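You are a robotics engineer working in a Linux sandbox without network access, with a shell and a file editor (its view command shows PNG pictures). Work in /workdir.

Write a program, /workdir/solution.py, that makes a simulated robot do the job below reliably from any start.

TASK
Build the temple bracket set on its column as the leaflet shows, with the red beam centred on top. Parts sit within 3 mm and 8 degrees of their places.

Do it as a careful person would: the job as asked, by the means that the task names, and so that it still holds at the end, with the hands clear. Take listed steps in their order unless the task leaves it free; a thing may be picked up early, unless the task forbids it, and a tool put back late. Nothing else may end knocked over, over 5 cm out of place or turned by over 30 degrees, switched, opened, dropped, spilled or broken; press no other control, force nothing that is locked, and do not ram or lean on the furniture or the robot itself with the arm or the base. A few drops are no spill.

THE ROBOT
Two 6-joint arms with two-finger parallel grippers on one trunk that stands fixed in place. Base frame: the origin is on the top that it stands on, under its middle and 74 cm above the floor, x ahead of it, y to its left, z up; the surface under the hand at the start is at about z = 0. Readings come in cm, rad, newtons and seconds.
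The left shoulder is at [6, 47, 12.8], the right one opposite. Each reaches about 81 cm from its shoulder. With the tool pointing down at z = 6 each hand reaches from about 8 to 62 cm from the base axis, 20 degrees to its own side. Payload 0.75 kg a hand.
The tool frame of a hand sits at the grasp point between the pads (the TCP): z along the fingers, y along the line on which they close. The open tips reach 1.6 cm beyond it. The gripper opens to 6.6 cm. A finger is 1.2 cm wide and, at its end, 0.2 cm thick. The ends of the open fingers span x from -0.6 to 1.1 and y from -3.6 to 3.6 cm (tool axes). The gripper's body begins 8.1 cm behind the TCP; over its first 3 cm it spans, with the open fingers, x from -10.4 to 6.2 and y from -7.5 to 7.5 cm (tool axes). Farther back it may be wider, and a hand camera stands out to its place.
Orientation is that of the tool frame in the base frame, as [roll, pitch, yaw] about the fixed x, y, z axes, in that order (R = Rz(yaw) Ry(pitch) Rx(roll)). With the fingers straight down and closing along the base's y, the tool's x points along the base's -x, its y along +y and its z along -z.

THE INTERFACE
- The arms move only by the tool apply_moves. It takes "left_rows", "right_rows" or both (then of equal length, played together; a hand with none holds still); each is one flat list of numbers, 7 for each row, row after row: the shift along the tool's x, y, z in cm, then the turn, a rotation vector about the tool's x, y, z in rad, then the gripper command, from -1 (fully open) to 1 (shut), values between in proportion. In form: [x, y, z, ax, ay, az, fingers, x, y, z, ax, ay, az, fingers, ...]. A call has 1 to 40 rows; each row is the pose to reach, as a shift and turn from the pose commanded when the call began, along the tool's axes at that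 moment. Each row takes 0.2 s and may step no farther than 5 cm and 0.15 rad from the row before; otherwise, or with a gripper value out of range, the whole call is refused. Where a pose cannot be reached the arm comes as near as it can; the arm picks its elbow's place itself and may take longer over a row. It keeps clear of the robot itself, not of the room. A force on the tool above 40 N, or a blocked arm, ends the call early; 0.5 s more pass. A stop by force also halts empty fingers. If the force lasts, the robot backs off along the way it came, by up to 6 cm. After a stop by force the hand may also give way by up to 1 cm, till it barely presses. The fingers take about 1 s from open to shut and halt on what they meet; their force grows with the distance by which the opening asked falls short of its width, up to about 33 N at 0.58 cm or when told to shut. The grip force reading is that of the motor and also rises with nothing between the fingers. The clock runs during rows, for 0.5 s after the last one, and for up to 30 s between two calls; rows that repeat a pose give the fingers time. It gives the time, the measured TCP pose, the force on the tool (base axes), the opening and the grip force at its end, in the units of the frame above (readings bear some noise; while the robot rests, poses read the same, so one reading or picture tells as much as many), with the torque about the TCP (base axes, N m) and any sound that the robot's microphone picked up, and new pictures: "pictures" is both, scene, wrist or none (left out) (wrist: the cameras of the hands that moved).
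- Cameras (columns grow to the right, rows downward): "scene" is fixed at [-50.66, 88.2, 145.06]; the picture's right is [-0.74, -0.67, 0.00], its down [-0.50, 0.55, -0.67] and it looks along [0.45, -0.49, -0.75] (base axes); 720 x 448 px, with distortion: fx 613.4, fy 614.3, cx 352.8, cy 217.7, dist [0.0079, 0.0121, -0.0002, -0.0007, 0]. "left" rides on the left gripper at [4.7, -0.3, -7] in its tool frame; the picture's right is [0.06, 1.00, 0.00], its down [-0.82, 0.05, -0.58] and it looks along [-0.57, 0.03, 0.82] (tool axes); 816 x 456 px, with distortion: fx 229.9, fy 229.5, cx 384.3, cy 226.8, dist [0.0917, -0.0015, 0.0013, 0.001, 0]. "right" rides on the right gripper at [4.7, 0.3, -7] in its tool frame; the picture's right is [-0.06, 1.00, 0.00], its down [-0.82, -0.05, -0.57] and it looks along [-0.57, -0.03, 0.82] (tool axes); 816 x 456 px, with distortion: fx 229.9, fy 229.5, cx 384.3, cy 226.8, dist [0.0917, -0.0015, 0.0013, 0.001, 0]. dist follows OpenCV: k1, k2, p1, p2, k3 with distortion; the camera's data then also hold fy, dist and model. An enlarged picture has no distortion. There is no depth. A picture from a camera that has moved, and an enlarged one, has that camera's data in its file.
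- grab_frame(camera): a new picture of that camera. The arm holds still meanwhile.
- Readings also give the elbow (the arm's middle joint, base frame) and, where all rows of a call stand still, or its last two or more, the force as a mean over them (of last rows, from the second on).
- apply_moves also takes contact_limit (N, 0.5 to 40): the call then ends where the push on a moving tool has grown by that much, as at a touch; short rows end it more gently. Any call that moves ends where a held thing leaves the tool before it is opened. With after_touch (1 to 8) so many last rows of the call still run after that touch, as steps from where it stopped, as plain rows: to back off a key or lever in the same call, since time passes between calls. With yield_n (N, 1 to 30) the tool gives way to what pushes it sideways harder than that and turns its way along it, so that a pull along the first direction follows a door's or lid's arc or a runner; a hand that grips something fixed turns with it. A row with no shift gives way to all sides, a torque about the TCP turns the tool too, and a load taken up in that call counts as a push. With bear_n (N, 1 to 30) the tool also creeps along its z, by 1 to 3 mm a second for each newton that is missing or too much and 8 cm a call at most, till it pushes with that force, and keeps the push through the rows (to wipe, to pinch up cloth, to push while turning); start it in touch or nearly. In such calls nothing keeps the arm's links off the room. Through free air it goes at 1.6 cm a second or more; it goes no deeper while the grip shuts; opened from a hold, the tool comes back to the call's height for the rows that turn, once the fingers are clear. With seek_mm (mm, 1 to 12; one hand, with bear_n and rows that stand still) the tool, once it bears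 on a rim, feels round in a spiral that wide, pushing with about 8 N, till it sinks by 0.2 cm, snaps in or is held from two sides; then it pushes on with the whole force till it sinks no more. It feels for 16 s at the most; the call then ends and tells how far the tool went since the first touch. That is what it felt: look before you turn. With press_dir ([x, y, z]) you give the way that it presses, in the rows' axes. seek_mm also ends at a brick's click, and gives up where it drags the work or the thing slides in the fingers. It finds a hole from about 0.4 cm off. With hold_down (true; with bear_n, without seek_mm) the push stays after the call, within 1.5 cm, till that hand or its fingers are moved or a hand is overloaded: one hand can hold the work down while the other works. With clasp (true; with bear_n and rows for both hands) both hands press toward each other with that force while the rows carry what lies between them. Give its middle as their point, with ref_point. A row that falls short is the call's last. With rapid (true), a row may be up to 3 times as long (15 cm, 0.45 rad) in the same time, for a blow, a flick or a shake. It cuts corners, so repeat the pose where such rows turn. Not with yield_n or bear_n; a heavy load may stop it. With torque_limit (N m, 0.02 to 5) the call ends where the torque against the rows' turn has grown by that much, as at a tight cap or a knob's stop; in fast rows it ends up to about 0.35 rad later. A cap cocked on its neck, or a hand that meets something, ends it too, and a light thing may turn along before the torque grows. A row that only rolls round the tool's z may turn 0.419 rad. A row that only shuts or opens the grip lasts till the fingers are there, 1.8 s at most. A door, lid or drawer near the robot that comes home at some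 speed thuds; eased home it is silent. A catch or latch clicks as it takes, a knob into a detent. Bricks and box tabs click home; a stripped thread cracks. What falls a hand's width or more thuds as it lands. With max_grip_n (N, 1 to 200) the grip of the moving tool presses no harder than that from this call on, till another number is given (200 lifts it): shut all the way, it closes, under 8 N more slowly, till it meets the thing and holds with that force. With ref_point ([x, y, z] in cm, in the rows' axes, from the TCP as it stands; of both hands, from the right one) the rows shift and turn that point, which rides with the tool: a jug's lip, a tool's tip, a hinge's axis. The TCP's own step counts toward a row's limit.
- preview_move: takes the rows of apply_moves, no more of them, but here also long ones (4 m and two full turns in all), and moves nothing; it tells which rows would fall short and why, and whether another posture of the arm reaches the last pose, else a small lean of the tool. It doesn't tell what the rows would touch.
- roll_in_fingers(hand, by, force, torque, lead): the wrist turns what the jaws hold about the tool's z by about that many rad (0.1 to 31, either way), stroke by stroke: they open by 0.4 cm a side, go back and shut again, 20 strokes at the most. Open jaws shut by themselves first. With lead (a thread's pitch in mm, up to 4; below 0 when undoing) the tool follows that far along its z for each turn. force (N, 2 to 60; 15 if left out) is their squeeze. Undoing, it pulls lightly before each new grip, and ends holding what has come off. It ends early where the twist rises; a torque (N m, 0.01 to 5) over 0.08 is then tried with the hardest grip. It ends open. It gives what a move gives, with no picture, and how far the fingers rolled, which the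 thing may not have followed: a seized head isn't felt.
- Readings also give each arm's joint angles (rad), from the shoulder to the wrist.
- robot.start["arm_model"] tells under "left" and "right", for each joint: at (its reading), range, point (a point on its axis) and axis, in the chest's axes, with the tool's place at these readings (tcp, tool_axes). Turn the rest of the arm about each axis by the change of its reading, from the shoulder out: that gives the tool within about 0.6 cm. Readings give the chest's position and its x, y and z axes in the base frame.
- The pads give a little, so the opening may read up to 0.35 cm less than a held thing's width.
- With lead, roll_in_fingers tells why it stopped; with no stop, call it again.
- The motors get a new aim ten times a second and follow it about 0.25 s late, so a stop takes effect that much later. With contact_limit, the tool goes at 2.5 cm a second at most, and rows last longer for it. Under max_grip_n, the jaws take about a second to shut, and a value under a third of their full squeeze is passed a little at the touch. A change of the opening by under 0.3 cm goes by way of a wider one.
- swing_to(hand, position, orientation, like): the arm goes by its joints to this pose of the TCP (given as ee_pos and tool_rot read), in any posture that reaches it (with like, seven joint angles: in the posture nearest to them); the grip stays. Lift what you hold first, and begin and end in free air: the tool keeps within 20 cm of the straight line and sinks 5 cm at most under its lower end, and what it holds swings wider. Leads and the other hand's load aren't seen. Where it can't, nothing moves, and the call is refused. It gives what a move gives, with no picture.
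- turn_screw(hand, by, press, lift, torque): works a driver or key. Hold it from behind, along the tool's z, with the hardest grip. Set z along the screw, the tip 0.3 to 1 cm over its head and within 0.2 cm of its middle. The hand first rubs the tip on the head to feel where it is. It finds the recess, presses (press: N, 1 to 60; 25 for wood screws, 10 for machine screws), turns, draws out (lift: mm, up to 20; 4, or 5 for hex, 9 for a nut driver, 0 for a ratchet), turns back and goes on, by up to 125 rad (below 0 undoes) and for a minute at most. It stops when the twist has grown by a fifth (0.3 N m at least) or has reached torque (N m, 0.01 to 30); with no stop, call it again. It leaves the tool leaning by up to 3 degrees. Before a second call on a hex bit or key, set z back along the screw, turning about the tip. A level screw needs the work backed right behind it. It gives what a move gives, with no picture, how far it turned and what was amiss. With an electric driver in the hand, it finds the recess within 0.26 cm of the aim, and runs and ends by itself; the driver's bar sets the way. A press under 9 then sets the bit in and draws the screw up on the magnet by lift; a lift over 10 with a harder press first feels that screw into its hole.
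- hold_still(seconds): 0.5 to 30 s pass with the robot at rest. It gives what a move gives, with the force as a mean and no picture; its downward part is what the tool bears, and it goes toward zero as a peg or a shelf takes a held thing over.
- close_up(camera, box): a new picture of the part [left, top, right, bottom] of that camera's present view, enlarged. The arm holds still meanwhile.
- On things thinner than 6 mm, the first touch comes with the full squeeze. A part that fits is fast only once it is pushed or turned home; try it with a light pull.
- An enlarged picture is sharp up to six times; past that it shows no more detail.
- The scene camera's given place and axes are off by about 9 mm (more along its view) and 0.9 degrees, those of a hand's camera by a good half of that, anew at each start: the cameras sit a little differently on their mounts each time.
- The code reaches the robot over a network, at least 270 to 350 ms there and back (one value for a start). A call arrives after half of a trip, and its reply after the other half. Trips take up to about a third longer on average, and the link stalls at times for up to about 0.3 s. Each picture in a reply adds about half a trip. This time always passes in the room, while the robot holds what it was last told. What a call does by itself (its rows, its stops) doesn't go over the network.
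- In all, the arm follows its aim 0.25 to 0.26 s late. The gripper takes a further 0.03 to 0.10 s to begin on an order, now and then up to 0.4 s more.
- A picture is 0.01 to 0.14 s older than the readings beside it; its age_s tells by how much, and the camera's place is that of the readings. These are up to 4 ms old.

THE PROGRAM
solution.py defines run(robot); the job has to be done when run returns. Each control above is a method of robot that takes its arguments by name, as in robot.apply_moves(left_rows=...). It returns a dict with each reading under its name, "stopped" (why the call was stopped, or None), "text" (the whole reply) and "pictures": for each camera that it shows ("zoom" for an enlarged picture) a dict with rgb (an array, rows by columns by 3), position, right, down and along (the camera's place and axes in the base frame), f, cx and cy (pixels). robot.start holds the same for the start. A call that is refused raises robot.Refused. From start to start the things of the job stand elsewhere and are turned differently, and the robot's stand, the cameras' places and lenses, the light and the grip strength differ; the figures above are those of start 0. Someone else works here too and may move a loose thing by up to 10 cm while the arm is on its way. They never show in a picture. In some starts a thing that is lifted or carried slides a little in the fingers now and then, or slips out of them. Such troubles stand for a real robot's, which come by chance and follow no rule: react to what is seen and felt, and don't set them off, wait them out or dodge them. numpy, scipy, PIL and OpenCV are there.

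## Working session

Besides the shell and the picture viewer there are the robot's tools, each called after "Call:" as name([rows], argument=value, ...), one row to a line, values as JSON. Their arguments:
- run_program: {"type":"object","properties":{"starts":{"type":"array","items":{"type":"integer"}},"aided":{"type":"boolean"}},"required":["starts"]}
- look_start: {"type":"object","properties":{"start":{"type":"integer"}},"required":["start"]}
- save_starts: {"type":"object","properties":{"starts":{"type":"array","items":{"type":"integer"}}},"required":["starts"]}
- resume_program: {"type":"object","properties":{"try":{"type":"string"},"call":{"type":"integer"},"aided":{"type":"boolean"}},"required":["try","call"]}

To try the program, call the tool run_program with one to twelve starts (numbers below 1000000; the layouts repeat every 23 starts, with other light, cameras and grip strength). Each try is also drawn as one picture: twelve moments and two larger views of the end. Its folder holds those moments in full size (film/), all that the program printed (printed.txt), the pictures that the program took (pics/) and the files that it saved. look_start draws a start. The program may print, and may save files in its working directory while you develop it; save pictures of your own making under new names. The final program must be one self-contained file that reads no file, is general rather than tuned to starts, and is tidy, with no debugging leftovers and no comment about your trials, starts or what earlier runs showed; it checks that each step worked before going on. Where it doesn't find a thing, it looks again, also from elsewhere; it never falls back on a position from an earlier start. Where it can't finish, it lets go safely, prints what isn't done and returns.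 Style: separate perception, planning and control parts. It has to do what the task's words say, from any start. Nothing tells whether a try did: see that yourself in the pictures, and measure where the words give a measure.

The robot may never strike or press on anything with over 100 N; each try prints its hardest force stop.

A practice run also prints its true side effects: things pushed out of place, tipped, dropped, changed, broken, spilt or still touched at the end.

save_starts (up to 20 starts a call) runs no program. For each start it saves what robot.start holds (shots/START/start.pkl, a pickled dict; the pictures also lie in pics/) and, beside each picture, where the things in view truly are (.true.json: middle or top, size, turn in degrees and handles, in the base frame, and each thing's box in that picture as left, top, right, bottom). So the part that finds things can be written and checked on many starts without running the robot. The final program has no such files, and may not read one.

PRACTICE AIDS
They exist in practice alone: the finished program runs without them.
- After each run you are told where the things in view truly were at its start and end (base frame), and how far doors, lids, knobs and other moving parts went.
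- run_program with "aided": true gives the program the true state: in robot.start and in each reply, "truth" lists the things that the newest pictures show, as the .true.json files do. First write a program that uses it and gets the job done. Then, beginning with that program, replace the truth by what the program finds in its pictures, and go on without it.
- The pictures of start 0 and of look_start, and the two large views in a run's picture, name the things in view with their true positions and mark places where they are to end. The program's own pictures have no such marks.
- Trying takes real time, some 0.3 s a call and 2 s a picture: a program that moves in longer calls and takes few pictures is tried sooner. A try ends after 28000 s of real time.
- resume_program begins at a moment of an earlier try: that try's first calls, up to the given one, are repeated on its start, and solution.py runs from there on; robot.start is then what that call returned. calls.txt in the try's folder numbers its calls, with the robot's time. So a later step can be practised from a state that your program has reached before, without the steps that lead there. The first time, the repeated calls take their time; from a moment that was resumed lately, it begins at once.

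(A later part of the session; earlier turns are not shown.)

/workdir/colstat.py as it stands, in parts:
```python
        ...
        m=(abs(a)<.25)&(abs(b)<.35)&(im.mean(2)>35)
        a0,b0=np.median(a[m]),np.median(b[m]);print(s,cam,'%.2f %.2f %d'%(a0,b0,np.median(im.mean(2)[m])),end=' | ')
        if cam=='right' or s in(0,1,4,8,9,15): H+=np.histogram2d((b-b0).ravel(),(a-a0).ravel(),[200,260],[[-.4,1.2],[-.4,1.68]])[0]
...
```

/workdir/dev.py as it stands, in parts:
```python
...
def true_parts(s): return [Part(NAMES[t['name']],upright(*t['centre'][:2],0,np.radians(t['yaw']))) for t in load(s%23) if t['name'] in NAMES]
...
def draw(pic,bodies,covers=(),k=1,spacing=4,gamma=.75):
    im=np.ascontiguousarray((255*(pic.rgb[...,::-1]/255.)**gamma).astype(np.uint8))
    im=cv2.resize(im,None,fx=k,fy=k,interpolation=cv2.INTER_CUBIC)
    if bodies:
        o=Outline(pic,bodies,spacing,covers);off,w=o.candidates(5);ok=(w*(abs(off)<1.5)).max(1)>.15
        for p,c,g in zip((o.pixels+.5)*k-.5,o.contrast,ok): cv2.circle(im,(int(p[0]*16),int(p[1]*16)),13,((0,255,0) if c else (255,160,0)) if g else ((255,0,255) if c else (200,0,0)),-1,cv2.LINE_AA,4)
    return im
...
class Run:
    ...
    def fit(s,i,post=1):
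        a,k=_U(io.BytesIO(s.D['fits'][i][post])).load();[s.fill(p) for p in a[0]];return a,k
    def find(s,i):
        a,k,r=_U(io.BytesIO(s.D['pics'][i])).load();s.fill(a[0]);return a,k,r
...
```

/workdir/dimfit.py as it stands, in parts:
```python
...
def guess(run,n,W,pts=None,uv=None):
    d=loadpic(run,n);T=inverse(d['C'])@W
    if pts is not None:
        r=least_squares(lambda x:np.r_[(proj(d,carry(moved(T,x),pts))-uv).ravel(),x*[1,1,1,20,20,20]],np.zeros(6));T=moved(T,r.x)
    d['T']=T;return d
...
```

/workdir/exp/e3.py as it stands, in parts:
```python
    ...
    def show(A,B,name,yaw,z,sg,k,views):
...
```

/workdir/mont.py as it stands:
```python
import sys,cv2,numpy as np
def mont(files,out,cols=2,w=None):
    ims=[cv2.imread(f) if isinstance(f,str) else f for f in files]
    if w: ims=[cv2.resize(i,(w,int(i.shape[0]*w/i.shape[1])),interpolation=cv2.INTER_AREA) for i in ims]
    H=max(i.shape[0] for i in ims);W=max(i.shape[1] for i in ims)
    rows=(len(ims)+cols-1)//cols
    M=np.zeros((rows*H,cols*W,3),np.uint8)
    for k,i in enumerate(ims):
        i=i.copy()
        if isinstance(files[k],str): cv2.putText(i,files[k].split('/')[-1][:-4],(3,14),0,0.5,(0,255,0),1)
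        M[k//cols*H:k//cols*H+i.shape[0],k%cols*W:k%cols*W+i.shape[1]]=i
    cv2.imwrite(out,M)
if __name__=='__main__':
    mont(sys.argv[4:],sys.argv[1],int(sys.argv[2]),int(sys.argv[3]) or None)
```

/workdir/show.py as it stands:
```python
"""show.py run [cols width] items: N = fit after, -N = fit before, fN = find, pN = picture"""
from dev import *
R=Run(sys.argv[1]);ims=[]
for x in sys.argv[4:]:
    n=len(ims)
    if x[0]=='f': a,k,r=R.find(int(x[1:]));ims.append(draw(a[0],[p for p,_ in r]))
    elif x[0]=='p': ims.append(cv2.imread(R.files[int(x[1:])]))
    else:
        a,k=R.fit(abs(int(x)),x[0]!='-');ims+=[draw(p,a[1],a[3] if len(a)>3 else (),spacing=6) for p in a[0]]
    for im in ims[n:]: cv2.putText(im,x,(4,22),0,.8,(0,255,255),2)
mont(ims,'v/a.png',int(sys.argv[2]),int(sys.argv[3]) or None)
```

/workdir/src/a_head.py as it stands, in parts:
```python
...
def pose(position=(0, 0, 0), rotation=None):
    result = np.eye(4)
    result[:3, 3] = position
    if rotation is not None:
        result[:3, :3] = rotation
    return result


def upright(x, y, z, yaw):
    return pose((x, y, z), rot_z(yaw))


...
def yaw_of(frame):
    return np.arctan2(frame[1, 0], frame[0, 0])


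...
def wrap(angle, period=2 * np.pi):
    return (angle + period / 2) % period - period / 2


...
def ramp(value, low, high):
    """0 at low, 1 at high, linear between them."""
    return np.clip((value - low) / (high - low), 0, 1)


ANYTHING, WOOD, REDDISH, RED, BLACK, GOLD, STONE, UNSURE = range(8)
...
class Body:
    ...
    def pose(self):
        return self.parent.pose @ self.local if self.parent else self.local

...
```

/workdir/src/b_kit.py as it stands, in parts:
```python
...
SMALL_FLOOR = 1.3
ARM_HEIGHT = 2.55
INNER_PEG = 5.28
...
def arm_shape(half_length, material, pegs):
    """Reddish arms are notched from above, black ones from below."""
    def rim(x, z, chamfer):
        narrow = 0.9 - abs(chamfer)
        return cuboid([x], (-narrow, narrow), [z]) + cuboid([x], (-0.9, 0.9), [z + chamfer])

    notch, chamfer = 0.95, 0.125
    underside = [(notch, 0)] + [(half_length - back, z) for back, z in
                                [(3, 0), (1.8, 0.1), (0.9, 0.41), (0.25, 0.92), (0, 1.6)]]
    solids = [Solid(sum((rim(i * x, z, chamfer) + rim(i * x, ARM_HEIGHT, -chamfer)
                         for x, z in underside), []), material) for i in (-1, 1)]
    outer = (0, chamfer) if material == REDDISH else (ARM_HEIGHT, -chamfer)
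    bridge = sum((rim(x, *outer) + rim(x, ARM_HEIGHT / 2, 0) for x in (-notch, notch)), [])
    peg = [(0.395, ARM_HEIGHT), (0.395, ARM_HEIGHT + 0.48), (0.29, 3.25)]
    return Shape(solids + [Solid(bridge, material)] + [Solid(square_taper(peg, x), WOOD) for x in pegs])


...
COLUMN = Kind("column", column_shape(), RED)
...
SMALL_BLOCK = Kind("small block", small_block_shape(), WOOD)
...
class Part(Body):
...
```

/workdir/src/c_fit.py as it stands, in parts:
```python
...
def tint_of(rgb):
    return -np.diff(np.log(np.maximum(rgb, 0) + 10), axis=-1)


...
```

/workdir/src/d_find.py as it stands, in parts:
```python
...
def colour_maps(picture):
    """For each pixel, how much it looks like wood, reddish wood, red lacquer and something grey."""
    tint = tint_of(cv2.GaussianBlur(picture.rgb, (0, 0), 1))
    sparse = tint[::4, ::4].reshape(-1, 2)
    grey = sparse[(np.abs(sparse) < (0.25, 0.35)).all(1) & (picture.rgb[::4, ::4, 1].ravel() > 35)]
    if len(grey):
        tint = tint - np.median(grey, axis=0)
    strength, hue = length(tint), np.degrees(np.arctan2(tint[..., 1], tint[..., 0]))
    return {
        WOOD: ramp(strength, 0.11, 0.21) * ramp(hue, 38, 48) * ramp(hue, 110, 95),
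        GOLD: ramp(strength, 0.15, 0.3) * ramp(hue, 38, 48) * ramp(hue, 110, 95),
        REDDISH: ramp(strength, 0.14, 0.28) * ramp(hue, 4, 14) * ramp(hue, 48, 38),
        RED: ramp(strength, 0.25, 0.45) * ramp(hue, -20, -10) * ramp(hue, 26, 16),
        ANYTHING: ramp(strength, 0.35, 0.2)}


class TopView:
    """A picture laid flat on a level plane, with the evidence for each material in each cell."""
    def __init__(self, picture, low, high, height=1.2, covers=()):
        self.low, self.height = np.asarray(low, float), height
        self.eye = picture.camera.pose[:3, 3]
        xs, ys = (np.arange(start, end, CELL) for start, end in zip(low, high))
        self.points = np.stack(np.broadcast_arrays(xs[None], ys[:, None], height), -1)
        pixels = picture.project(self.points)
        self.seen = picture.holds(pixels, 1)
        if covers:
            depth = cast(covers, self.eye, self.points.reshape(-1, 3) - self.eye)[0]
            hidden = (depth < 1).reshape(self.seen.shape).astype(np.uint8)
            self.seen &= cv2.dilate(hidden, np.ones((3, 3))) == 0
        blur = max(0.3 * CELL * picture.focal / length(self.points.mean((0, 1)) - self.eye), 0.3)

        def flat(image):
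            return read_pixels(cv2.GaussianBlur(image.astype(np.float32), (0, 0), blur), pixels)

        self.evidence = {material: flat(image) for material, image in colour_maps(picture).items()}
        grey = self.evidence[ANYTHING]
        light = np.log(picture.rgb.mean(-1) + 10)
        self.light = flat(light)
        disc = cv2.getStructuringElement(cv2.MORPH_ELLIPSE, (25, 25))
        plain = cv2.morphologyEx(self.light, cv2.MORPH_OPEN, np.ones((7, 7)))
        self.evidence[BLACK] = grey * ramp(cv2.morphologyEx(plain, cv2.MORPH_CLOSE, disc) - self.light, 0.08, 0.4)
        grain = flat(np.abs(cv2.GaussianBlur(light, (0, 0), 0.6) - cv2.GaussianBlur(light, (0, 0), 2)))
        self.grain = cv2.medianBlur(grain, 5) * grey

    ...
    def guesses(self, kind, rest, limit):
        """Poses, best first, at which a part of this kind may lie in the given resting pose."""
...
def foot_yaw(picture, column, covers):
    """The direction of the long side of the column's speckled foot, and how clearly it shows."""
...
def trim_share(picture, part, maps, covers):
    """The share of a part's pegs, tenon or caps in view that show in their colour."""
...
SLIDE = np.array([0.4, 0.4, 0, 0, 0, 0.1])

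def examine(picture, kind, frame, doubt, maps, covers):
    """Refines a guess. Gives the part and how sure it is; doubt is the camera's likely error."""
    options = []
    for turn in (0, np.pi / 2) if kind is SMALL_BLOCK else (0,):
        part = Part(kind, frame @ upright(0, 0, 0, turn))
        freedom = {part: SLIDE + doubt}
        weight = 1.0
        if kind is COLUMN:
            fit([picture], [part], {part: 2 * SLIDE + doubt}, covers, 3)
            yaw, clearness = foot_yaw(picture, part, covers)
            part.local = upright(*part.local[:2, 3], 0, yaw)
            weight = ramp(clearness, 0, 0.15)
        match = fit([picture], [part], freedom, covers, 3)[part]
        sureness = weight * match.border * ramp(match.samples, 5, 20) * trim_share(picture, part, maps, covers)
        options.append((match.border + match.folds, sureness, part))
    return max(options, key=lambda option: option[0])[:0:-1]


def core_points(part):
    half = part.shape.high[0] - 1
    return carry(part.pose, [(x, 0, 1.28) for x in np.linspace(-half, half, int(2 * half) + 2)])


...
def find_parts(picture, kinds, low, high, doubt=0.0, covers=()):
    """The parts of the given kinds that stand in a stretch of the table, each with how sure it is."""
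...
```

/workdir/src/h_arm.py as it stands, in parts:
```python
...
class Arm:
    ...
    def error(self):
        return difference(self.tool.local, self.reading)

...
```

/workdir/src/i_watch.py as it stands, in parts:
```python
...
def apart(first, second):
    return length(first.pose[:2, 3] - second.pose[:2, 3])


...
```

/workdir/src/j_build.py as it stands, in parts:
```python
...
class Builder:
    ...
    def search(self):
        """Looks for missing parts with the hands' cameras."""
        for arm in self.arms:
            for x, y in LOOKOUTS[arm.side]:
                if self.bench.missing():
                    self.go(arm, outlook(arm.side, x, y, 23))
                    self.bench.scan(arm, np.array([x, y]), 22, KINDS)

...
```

View /workdir/v/a.png

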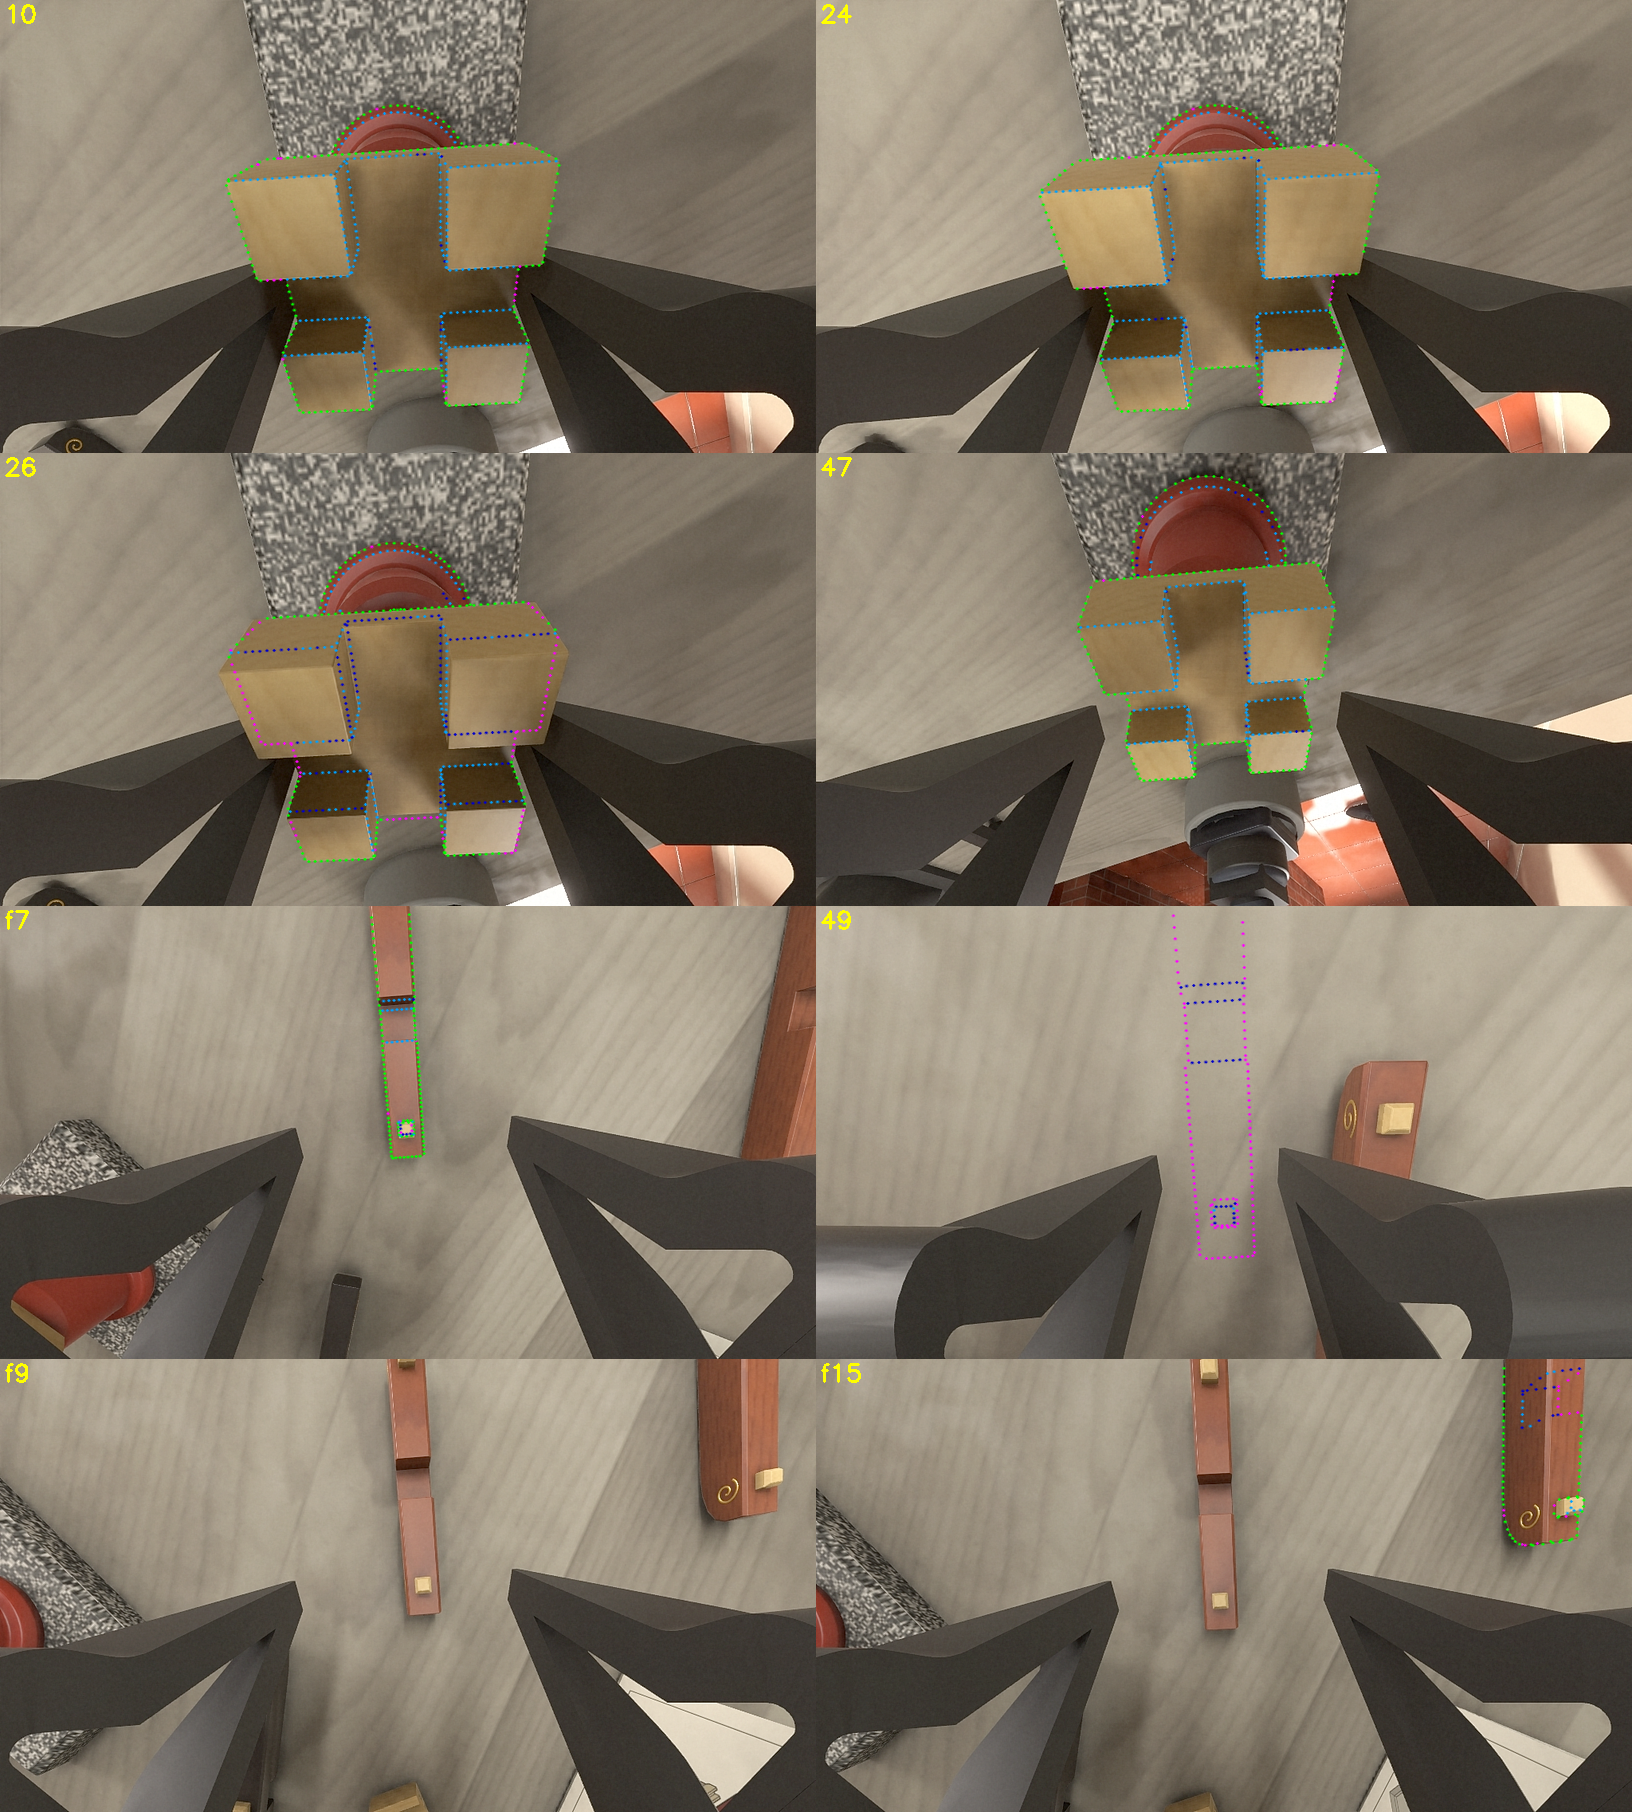

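```bash
cd /workdir && grep -A1 ' fit' runs/010_start2/log.txt | grep ' fit' | awk '{print $2,$3,$5}' | tr '\n' ';' | cut -c1-1500; cat > t1.py <<'E'
from dev import *
for run,i in [('010_start13',9),('010_start13',15),('010_start13',7),('010_start2',14),('010_start2',13),('010_start2',29)]:
    R=Run(run);a,k,r=R.find(i)
    picture,kinds,low,high,doubt,covers=a
    view=TopView(picture,low,high,covers=covers);maps=colour_maps(picture)
    print(run,i,[k.name for k in kinds])
    for kind in kinds:
        for score,frame in view.guesses(kind,np.eye(4),4):
            part,s=examine(picture,kind,frame,doubt,maps,covers)
            m=fit([picture],[part],{},covers,3)[part]
            print('  ',kind.name,'%.2f'%score,frame[:2,3],'%.0f'%np.degrees(yaw_of(frame)),part.pose[:3,3],'%.2f'%s,m.samples,'%.2f %.2f'%(m.border,trim_share(picture,part,maps,covers)))
E
python3 t1.py
```

```text
c2 fit0 0;c3 fit1 1;c10 fit2 7;c14 fit3 9;c16 fit4 10;c18 fit5 11;c20 fit6 12;c23 fit7 13;c25 fit8 14;c27 fit9 15;c29 fit10 16;c31 fit11 17;c33 fit12 18;c39 fit13 19;c39 fit14 19;c41 fit15 20;c43 fit16 21;c45 fit17 22;c47 fit18 23;c49 fit19 24;c52 fit20 25;c52 fit21 25;c54 fit22 26;c56 fit23 27;c58 fit24 28;c60 fit25 29;c62 fit26 30;c64 fit27 31;c66 fit28 32;c68 fit29 33;c70 fit30 34;c72 fit31 35;c76 fit32 36;c78 fit33 37;c80 fit34 38;c82 fit35 39;c88 fit36 40;c88 fit37 40;c90 fit38 41;c92 fit39 42;c94 fit40 43;c96 fit41 44;c98 fit42 45;c102 fit43 46;c111 fit44 52;c113 fit45 53;c115 fit46 54;c117 fit47 55;c120 fit48 56;c122 fit49 57;c124 fit50 58;c126 fit51 59;c128 fit52 60;c130 fit53 61;c132 fit54 62;c134 fit55 63;c136 fit56 64;c138 fit57 65;c144 fit58 66;c144 fit59 66;c146 fit60 67;c148 fit61 68;c150 fit62 69;c152 fit63 70;c154 fit64 71;c156 fit65 72;c158 fit66 73;c162 fit67 74;c164 fit68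 75;c166 fit69 76;c168 fit70 77;c174 fit71 78;c174 fit72 78;c176 fit73 79;c178 fit74 80;c180 fit75 81;c182 fit76 82;c184 fit77 83;c188 fit78 84;
010_start13 9 ['short reddish arm']
   short reddish arm 0.37 [34.43 11.51] 120 [34.53 11.58  0.09] 0.00 125 0.63 0.00
   short reddish arm 0.35 [35.43  9.51] 120 [35.2   9.66  0.17] 0.00 170 0.69 0.00
   short reddish arm 0.35 [50.43 16.01] 103 [50.64 15.98 -0.14] 0.00 112 0.15 0.00
   short reddish arm 0.34 [49.43 19.26] 111 [49.33 18.8   0.24] 0.00 80 0.50 0.00
010_start13 15 ['short reddish arm']
   short reddish arm 0.46 [50.21 17.99] 111 [49.86 18.23  0.13] 0.88 112 0.88 1.00
   short reddish arm 0.33 [34.21 11.74] 120 [34.24 11.92 -0.05] 0.00 150 0.68 0.00
   short reddish arm 0.28 [32.96 13.99] 120 [32.97 14.23  0.05] 0.00 86 0.71 0.00
010_start13 7 ['short reddish arm']
   short reddish arm 0.33 [29.45  9.82] 120 [29.47 10.04 -0.11] 0.00 213 0.59 0.00
   short reddish arm 0.31 [28.45 12.07] 120 [28.45 11.55 -0.42] 0.89 167 0.93 1.00
010_start2 14 ['short black arm']
   short black arm 0.30 [29.73  6.18] 34 [29.37  6.65  0.01] 0.00 198 0.60 0.00
010_start2 13 ['short reddish arm']
   short reddish arm 0.27 [14.69 -8.64] 69 [14.7  -8.38 -0.28] 0.00 193 0.63 0.00
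   short reddish arm 0.27 [ 13.94 -10.39] 69 [ 14.2  -10.34  -0.08] 0.96 165 0.97 1.00
010_start2 29 ['short black arm']
   short black arm 0.32 [28.8   6.18] 43 [28.88  6.24 -0.24] 0.00 231 0.50 0.00
   short black arm 0.30 [31.05  8.18] 43 [30.61  7.94 -0.11] 0.96 178 0.92 1.00
```

```bash
cd /workdir && cat > t1.py <<'E'
from dev import *
ims=[]
for run,i,mat in [('010_start13',9,REDDISH),('010_start2',14,BLACK),('010_start2',13,REDDISH)]:
    R=Run(run);a,k,r=R.find(i)
    picture,kinds,low,high,doubt,covers=a
    view=TopView(picture,low,high,covers=covers);maps=colour_maps(picture)
    ims.append(draw(picture,[]))
    ev=np.where(view.seen,view.evidence[mat],.25)
    ev=np.hstack([ev,np.where(view.seen,view.evidence[RED],.25)])
    ims.append(cv2.resize(cv2.cvtColor((ev*255).astype(np.uint8),cv2.COLOR_GRAY2BGR),(816,456),interpolation=0))
    t=tint_of(cv2.GaussianBlur(picture.rgb,(0,0),1));g=np.median(t.reshape(-1,2),0)
    print(g,[(t[y,x]-g).round(2) for y,x in [(50,408),(180,418),(100,390),(200,400)]])
mont(ims,'v/a.png',2,600)
E
python3 t1.py
```

```text
[0.08 0.15] [array([0.44, 0.09], dtype=float32), array([0.28, 0.01], dtype=float32), array([-0.01, -0.03], dtype=float32), array([0.02, 0.  ], dtype=float32)]
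[0.02 0.09] [array([-0.03, -0.11], dtype=float32), array([-0.04, -0.1 ], dtype=float32), array([-0.03, -0.1 ], dtype=float32), array([-0.03, -0.1 ], dtype=float32)]
[0.03 0.09] [array([0.37, 0.06], dtype=float32), array([0.37, 0.05], dtype=float32), array([0.01, 0.01], dtype=float32), array([-0., -0.], dtype=float32)]
```

View /workdir/v/a.png

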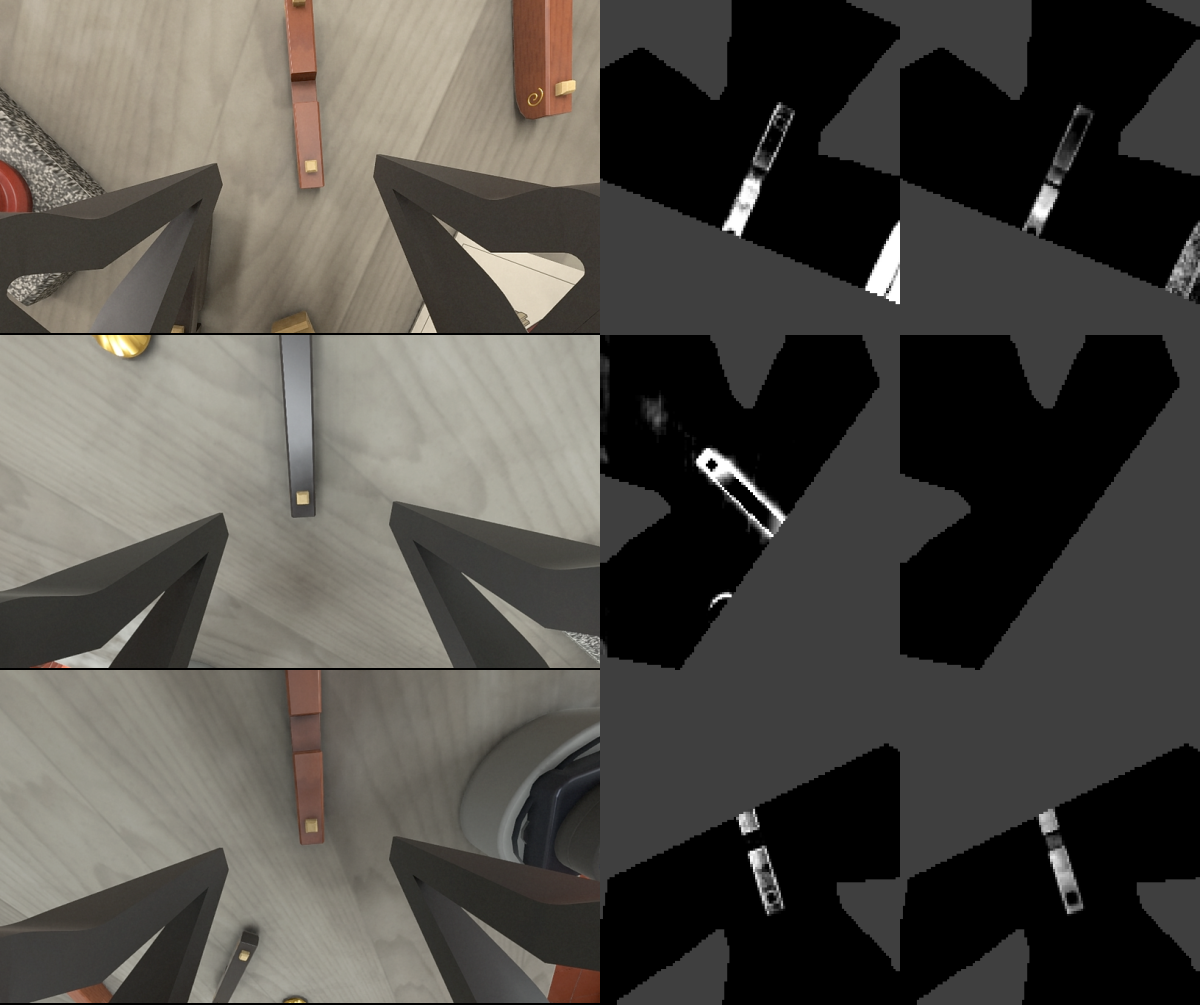

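```bash
cd /workdir && python3 show.py 010_start2 2 816 39 43 62 67 74 78
```

```text
(no output)
```

View /workdir/v/a.png

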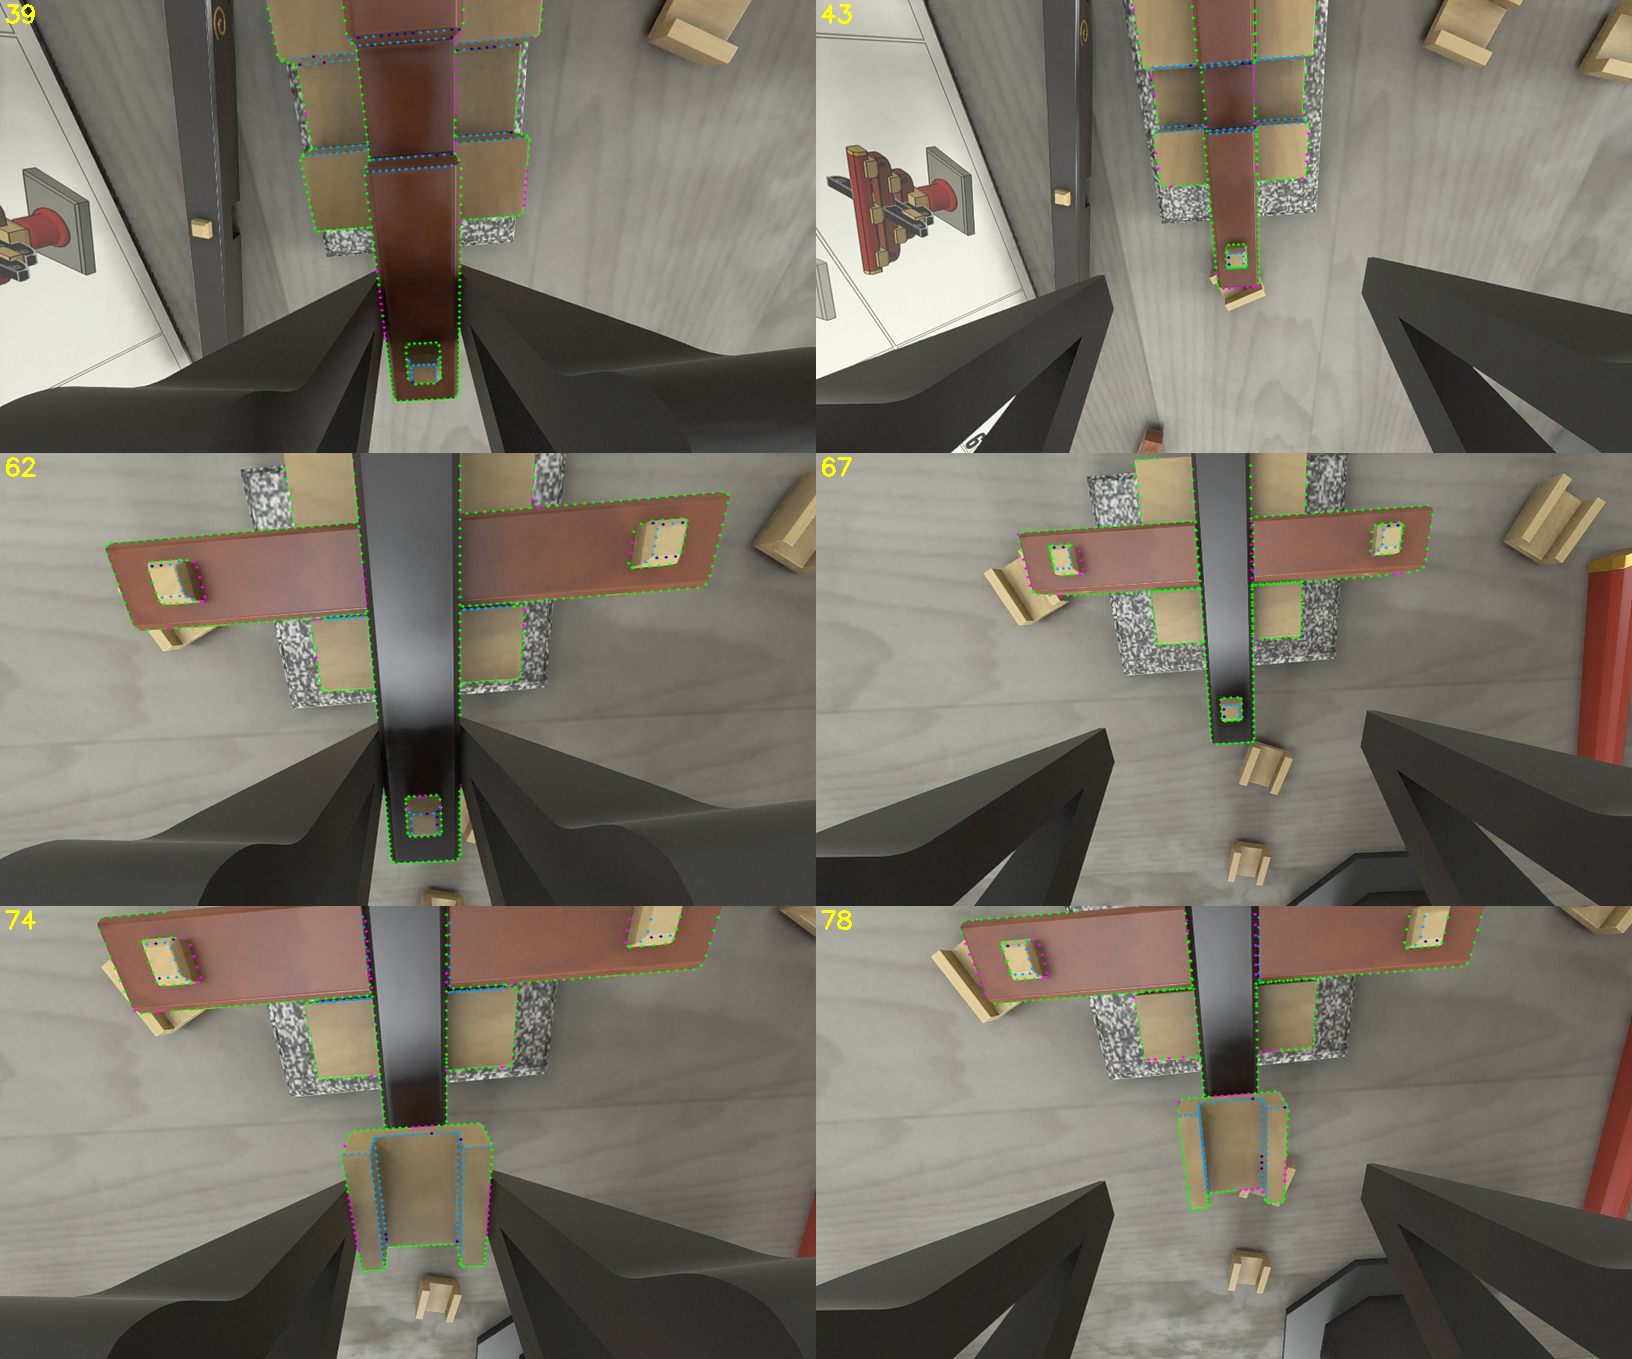

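```bash
cd /workdir && cat > ed.py <<'E'
import glob
def rep(f,a,b,n=1):
    f=glob.glob(f'/workdir/src/{f}_*.py')[0] if len(f)==1 else f
    s=open(f).read();assert s.count(a)>=1,('missing',f,a[:60]);assert n!=1 or s.count(a)==1,('many',f,a[:60]);open(f,'w').write(s.replace(a,b))
def sec(f,a,z,b):
    """replace from a up to (not including) z; z=None: to the end"""
    f=glob.glob(f'/workdir/src/{f}_*.py')[0] if len(f)==1 else f
    s=open(f).read();assert s.count(a)==1,('start',s.count(a),a[:60]);i=s.index(a);j=len(s) if z is None else s.index(z,i+1);open(f,'w').write(s[:i]+b+s[j:])
E
git init -q . 2>/dev/null; printf 'runs/\nshots/\nv/\npics/\nstart0/\n__pycache__/\n*.pkl\n' > .gitignore; git add -A >/dev/null 2>&1; git commit -qm draft >/dev/null 2>&1; git log --oneline 2>&1 | head -2
python3 - <<'E'
from ed import *
rep('b','ARM_HEIGHT = 2.55','ARM_HEIGHT = 2.6')
rep('b','(0.395, ARM_HEIGHT + 0.48), (0.29, 3.25)','(0.395, ARM_HEIGHT + 0.4), (0.29, ARM_HEIGHT + 0.6)')
rep('d','REDDISH: ramp(strength, 0.14, 0.28) * ramp(hue, 4, 14) * ramp(hue, 48, 38),','REDDISH: ramp(strength, 0.1, 0.24) * ramp(hue - 45 * np.minimum(strength, 0.7), -27, -17) * ramp(hue, 48, 38),')
rep('d','''        self.evidence[BLACK] = grey * ramp(cv2.morphologyEx(plain, cv2.MORPH_CLOSE, disc) - self.light, 0.08, 0.4)
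''','''        dark = grey * ramp(cv2.morphologyEx(plain, cv2.MORPH_CLOSE, disc) - self.light, 0.08, 0.4)
        self.evidence[BLACK] = cv2.morphologyEx(dark, cv2.MORPH_CLOSE, np.ones((7, 7)))  # bridges glare
''')
sec('d','def examine(','def core_points','''def slide_onto_trims(picture, part, maps, covers):
    """Shifts a long part lengthwise to where its pegs or caps show."""
    shifts = np.arange(-4, 4.1, 0.25)
    frames = [part.local @ pose((shift, 0, 0)) for shift in shifts]
    shares = [trim_share(picture, Part(part.kind, frame), maps, covers) for frame in frames]
    part.local = frames[np.argmax(uniform_filter1d(shares, 3) + shares - 0.03 * np.abs(shifts))]


def examine(picture, kind, frame, doubt, maps, covers):
    """Refines a guess. Gives the part and how sure it is; doubt is the camera's likely error."""
    options = []
    for turn in (0, np.pi / 2) if kind is SMALL_BLOCK else (0,):
        part = Part(kind, frame @ upright(0, 0, 0, turn))
        freedom = {part: SLIDE + doubt}
        weight = 1.0
        if kind is COLUMN:
            fit([picture], [part], {part: 2 * SLIDE + doubt}, covers, 3)
            yaw, clearness = foot_yaw(picture, part, covers)
            part.local = upright(*part.local[:2, 3], 0, yaw)
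            weight = ramp(clearness, 0, 0.15)
        match = fit([picture], [part], freedom, covers, 3)[part]
        if kind is not COLUMN and match.border > 0.4 and trim_share(picture, part, maps, covers) < 0.8:
            slide_onto_trims(picture, part, maps, covers)
            match = fit([picture], [part], freedom, covers, 3)[part]
        sureness = weight * match.border * ramp(match.samples, 5, 20) * trim_share(picture, part, maps, covers)
        part.match = match
        options.append((match.border + match.folds, sureness, part))
    _, sureness, part = max(options, key=lambda option: option[0])
    return part, sureness


''')
E
cat > t_finds.py <<'E'
"""re-run all find calls of runs; classify against start truth"""
from dev import *
import re
rows=[]
for name in sys.argv[1:]:
  for d in sorted(glob.glob('runs/'+name)):
    R=Run(d[5:]);s=int(re.search(r'start(\d+)',d).group(1));T=true_parts(s)
    for i in range(len(R.D['pics'])):
        a,k,r=R.find(i);r=find_parts(*a,**k)
        if not r: print(d[5:],i,'nothing')
        for p,su in r:
            t=min([t for t in T if t.kind is p.kind],key=lambda t:apart(t,p));dy=np.degrees(wrap(yaw_of(p.pose)-yaw_of(t.pose),p.kind.period))
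            ok=apart(t,p)<4
            rows.append((a[0].name=='scene',p.kind.name,ok and abs(dy)<10,ok,su,p.score,p.match.border,p.match.folds,p.match.samples,d[5:],i,p.pose[:2,3].round(1)))
pickle.dump(rows,open('rows.pkl','wb'))
for sc in (0,1):
  for kn in sorted({r[1] for r in rows}):
    g=np.array([r[4:9] for r in rows if r[0]==sc and r[1]==kn and r[2]]).reshape(-1,5)
    if len(g): print('scene' if sc else 'hand',kn,len(g),'min',g.min(0),'q20',np.quantile(g,.2,axis=0))
    for r in rows:
        if r[0]==sc and r[1]==kn and not r[2] and r[4]>.62: print('    ','yaw' if r[3] else 'FALSE',np.array(r[4:9]),*r[9:])
E
python3 t_finds.py '010*'
```

```text
bash: line 74: git: command not found
hand column 3 min [ 0.67  0.39  0.9   0.27 62.  ] q20 [  0.76   0.46   0.91   0.32 107.2 ]
hand large block 6 min [ 0.77  0.29  0.93  0.56 27.  ] q20 [ 0.93  0.57  0.93  0.56 87.  ]
     FALSE [  0.64   0.7    0.64   0.31 107.  ] 010_start13 14 [37.8 36.5]
     FALSE [  0.65   0.65   0.65   0.17 127.  ] 010_start2 6 [38.2 21.6]
     FALSE [ 0.91  0.5   0.91  0.18 85.  ] 010_start2 7 [41.2 22.2]
     FALSE [  0.67   0.67   0.67   0.21 123.  ] 010_start2 20 [38.  21.4]
     FALSE [ 0.64  0.52  0.64  0.19 95.  ] 010_start2 20 [38.1 28.1]
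     FALSE [ 0.93  0.51  0.93  0.13 92.  ] 010_start2 21 [41.2 22. ]
hand long black arm 6 min [  0.92   0.47   0.92   0.   130.  ] q20 [  0.92   0.58   0.92   0.17 139.  ]
     FALSE [  0.81   0.4    0.81   0.29 121.  ] 010_start13 5 [ 5.6 23.4]
     FALSE [  0.88   0.57   0.88   0.34 113.  ] 010_start13 14 [ 4.4 23.5]
hand long reddish arm 4 min [ 0.94  0.38  0.94  0.   80.  ] q20 [ 0.95  0.39  0.95  0.   83.  ]
     FALSE [  0.82   0.54   0.82   0.2  136.  ] 010_start2 9 [ 13.8 -14.3]
hand red beam 1 min [  1.     0.75   1.     0.   144.  ] q20 [  1.     0.75   1.     0.   144.  ]
     FALSE [  0.87   0.37   0.87   0.   142.  ] 010_start2 7 [49.4  4.7]
     FALSE [  0.84   0.37   0.84   0.   142.  ] 010_start2 21 [49.6  4.5]
hand short black arm 13 min [ 0.68  0.32  0.74  0.08 84.  ] q20 [ 0.8   0.54  0.83  0.2  94.6 ]
hand short reddish arm 5 min [ 0.84  0.33  0.84  0.54 97.  ] q20 [  0.86   0.51   0.91   0.55 105.  ]
     FALSE [  0.9    0.7    0.9    0.54 198.  ] 010_start13 8 [35.9  7.7]
     FALSE [  0.95   0.62   0.95   0.52 201.  ] 010_start13 9 [36.3  7.5]
     FALSE [ 0.89  0.35  0.89  0.25 93.  ] 010_start13 9 [49.6 18.2]
     FALSE [  0.79   0.6    0.79   0.48 104.  ] 010_start13 14 [36.5  7.5]
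     FALSE [  0.92   0.63   0.92   0.42 195.  ] 010_start13 15 [36.3  7.5]
     FALSE [  0.87   0.46   0.87   0.19 107.  ] 010_start13 15 [49.9 18.2]
hand small block 25 min [ 0.81  0.35  0.82  0.53 33.  ] q20 [ 0.95  0.74  0.95  0.59 47.4 ]
     FALSE [ 0.63  0.64  0.63  0.33 57.  ] 010_start13 5 [38.8 34.3]
scene column 4 min [ 0.92  0.55  0.92  0.31 73.  ] q20 [ 0.93  0.66  0.93  0.32 83.8 ]
scene large block 4 min [ 0.86  0.85  0.86  0.56 80.  ] q20 [ 0.88  0.85  0.88  0.57 81.2 ]
scene long black arm 8 min [  0.85   0.6    0.85   0.   100.  ] q20 [  0.9    0.63   0.9    0.13 102.4 ]
scene long reddish arm 8 min [  0.88   0.44   0.88   0.38 107.  ] q20 [  0.88   0.63   0.88   0.4  114.8 ]
     FALSE [ 0.83  0.37  0.83  0.31 99.  ] 010_start2 1 [ 14.1 -13.7]
     FALSE [ 0.84  0.49  0.84  0.27 79.  ] 010_start2 2 [ 14.1 -13.7]
scene red beam 7 min [ 0.58  0.29  0.91  0.   34.  ] q20 [ 0.66  0.3   0.91  0.   43.  ]
scene short black arm 6 min [  0.87   0.64   0.87   0.1  102.  ] q20 [  0.89   0.65   0.89   0.11 104.  ]
scene short reddish arm 2 min [ 0.81  0.83  0.81  0.45 95.  ] q20 [ 0.82  0.84  0.82  0.46 96.8 ]
     FALSE [ 0.85  0.75  0.85  0.45 95.  ] 010_start13 12 [36.4  8. ]
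     FALSE [ 0.87  0.77  0.87  0.43 85.  ] 010_start13 13 [36.4  8. ]
scene small block 37 min [ 0.73  0.41  0.73  0.39 16.  ] q20 [ 0.83  0.82  0.83  0.55 35.4 ]
     FALSE [ 0.72  0.81  0.72  0.17 57.  ] 010_start13 3 [27.1 33.6]
     FALSE [ 0.79  0.81  0.79  0.14 56.  ] 010_start13 13 [27.6 35.1]
     yaw [ 0.63  0.46  0.63  0.23 59.  ] 010_start2 0 [ 27.6 -34.6]
     yaw [ 0.7   0.71  0.7   0.23 47.  ] 010_start2 2 [ 27.7 -34.6]
     yaw [ 0.86  0.66  0.86  0.47 37.  ] 010_start2 15 [ 45.  -61.4]
     yaw [ 0.76  0.79  0.76  0.25 46.  ] 010_start2 15 [ 30.3 -74. ]
     yaw [ 0.69  0.51  0.69  0.52 35.  ] 010_start2 15 [ 46.1 -49.9]
     yaw [ 0.92  0.71  0.92  0.46 36.  ] 010_start2 16 [ 45.1 -61.3]
     yaw [ 0.79  0.53  0.79  0.57 38.  ] 010_start2 16 [ 45.8 -50.1]
     FALSE [ 0.66  0.77  0.66  0.23 47.  ] 010_start2 18 [26.9 20.6]
```

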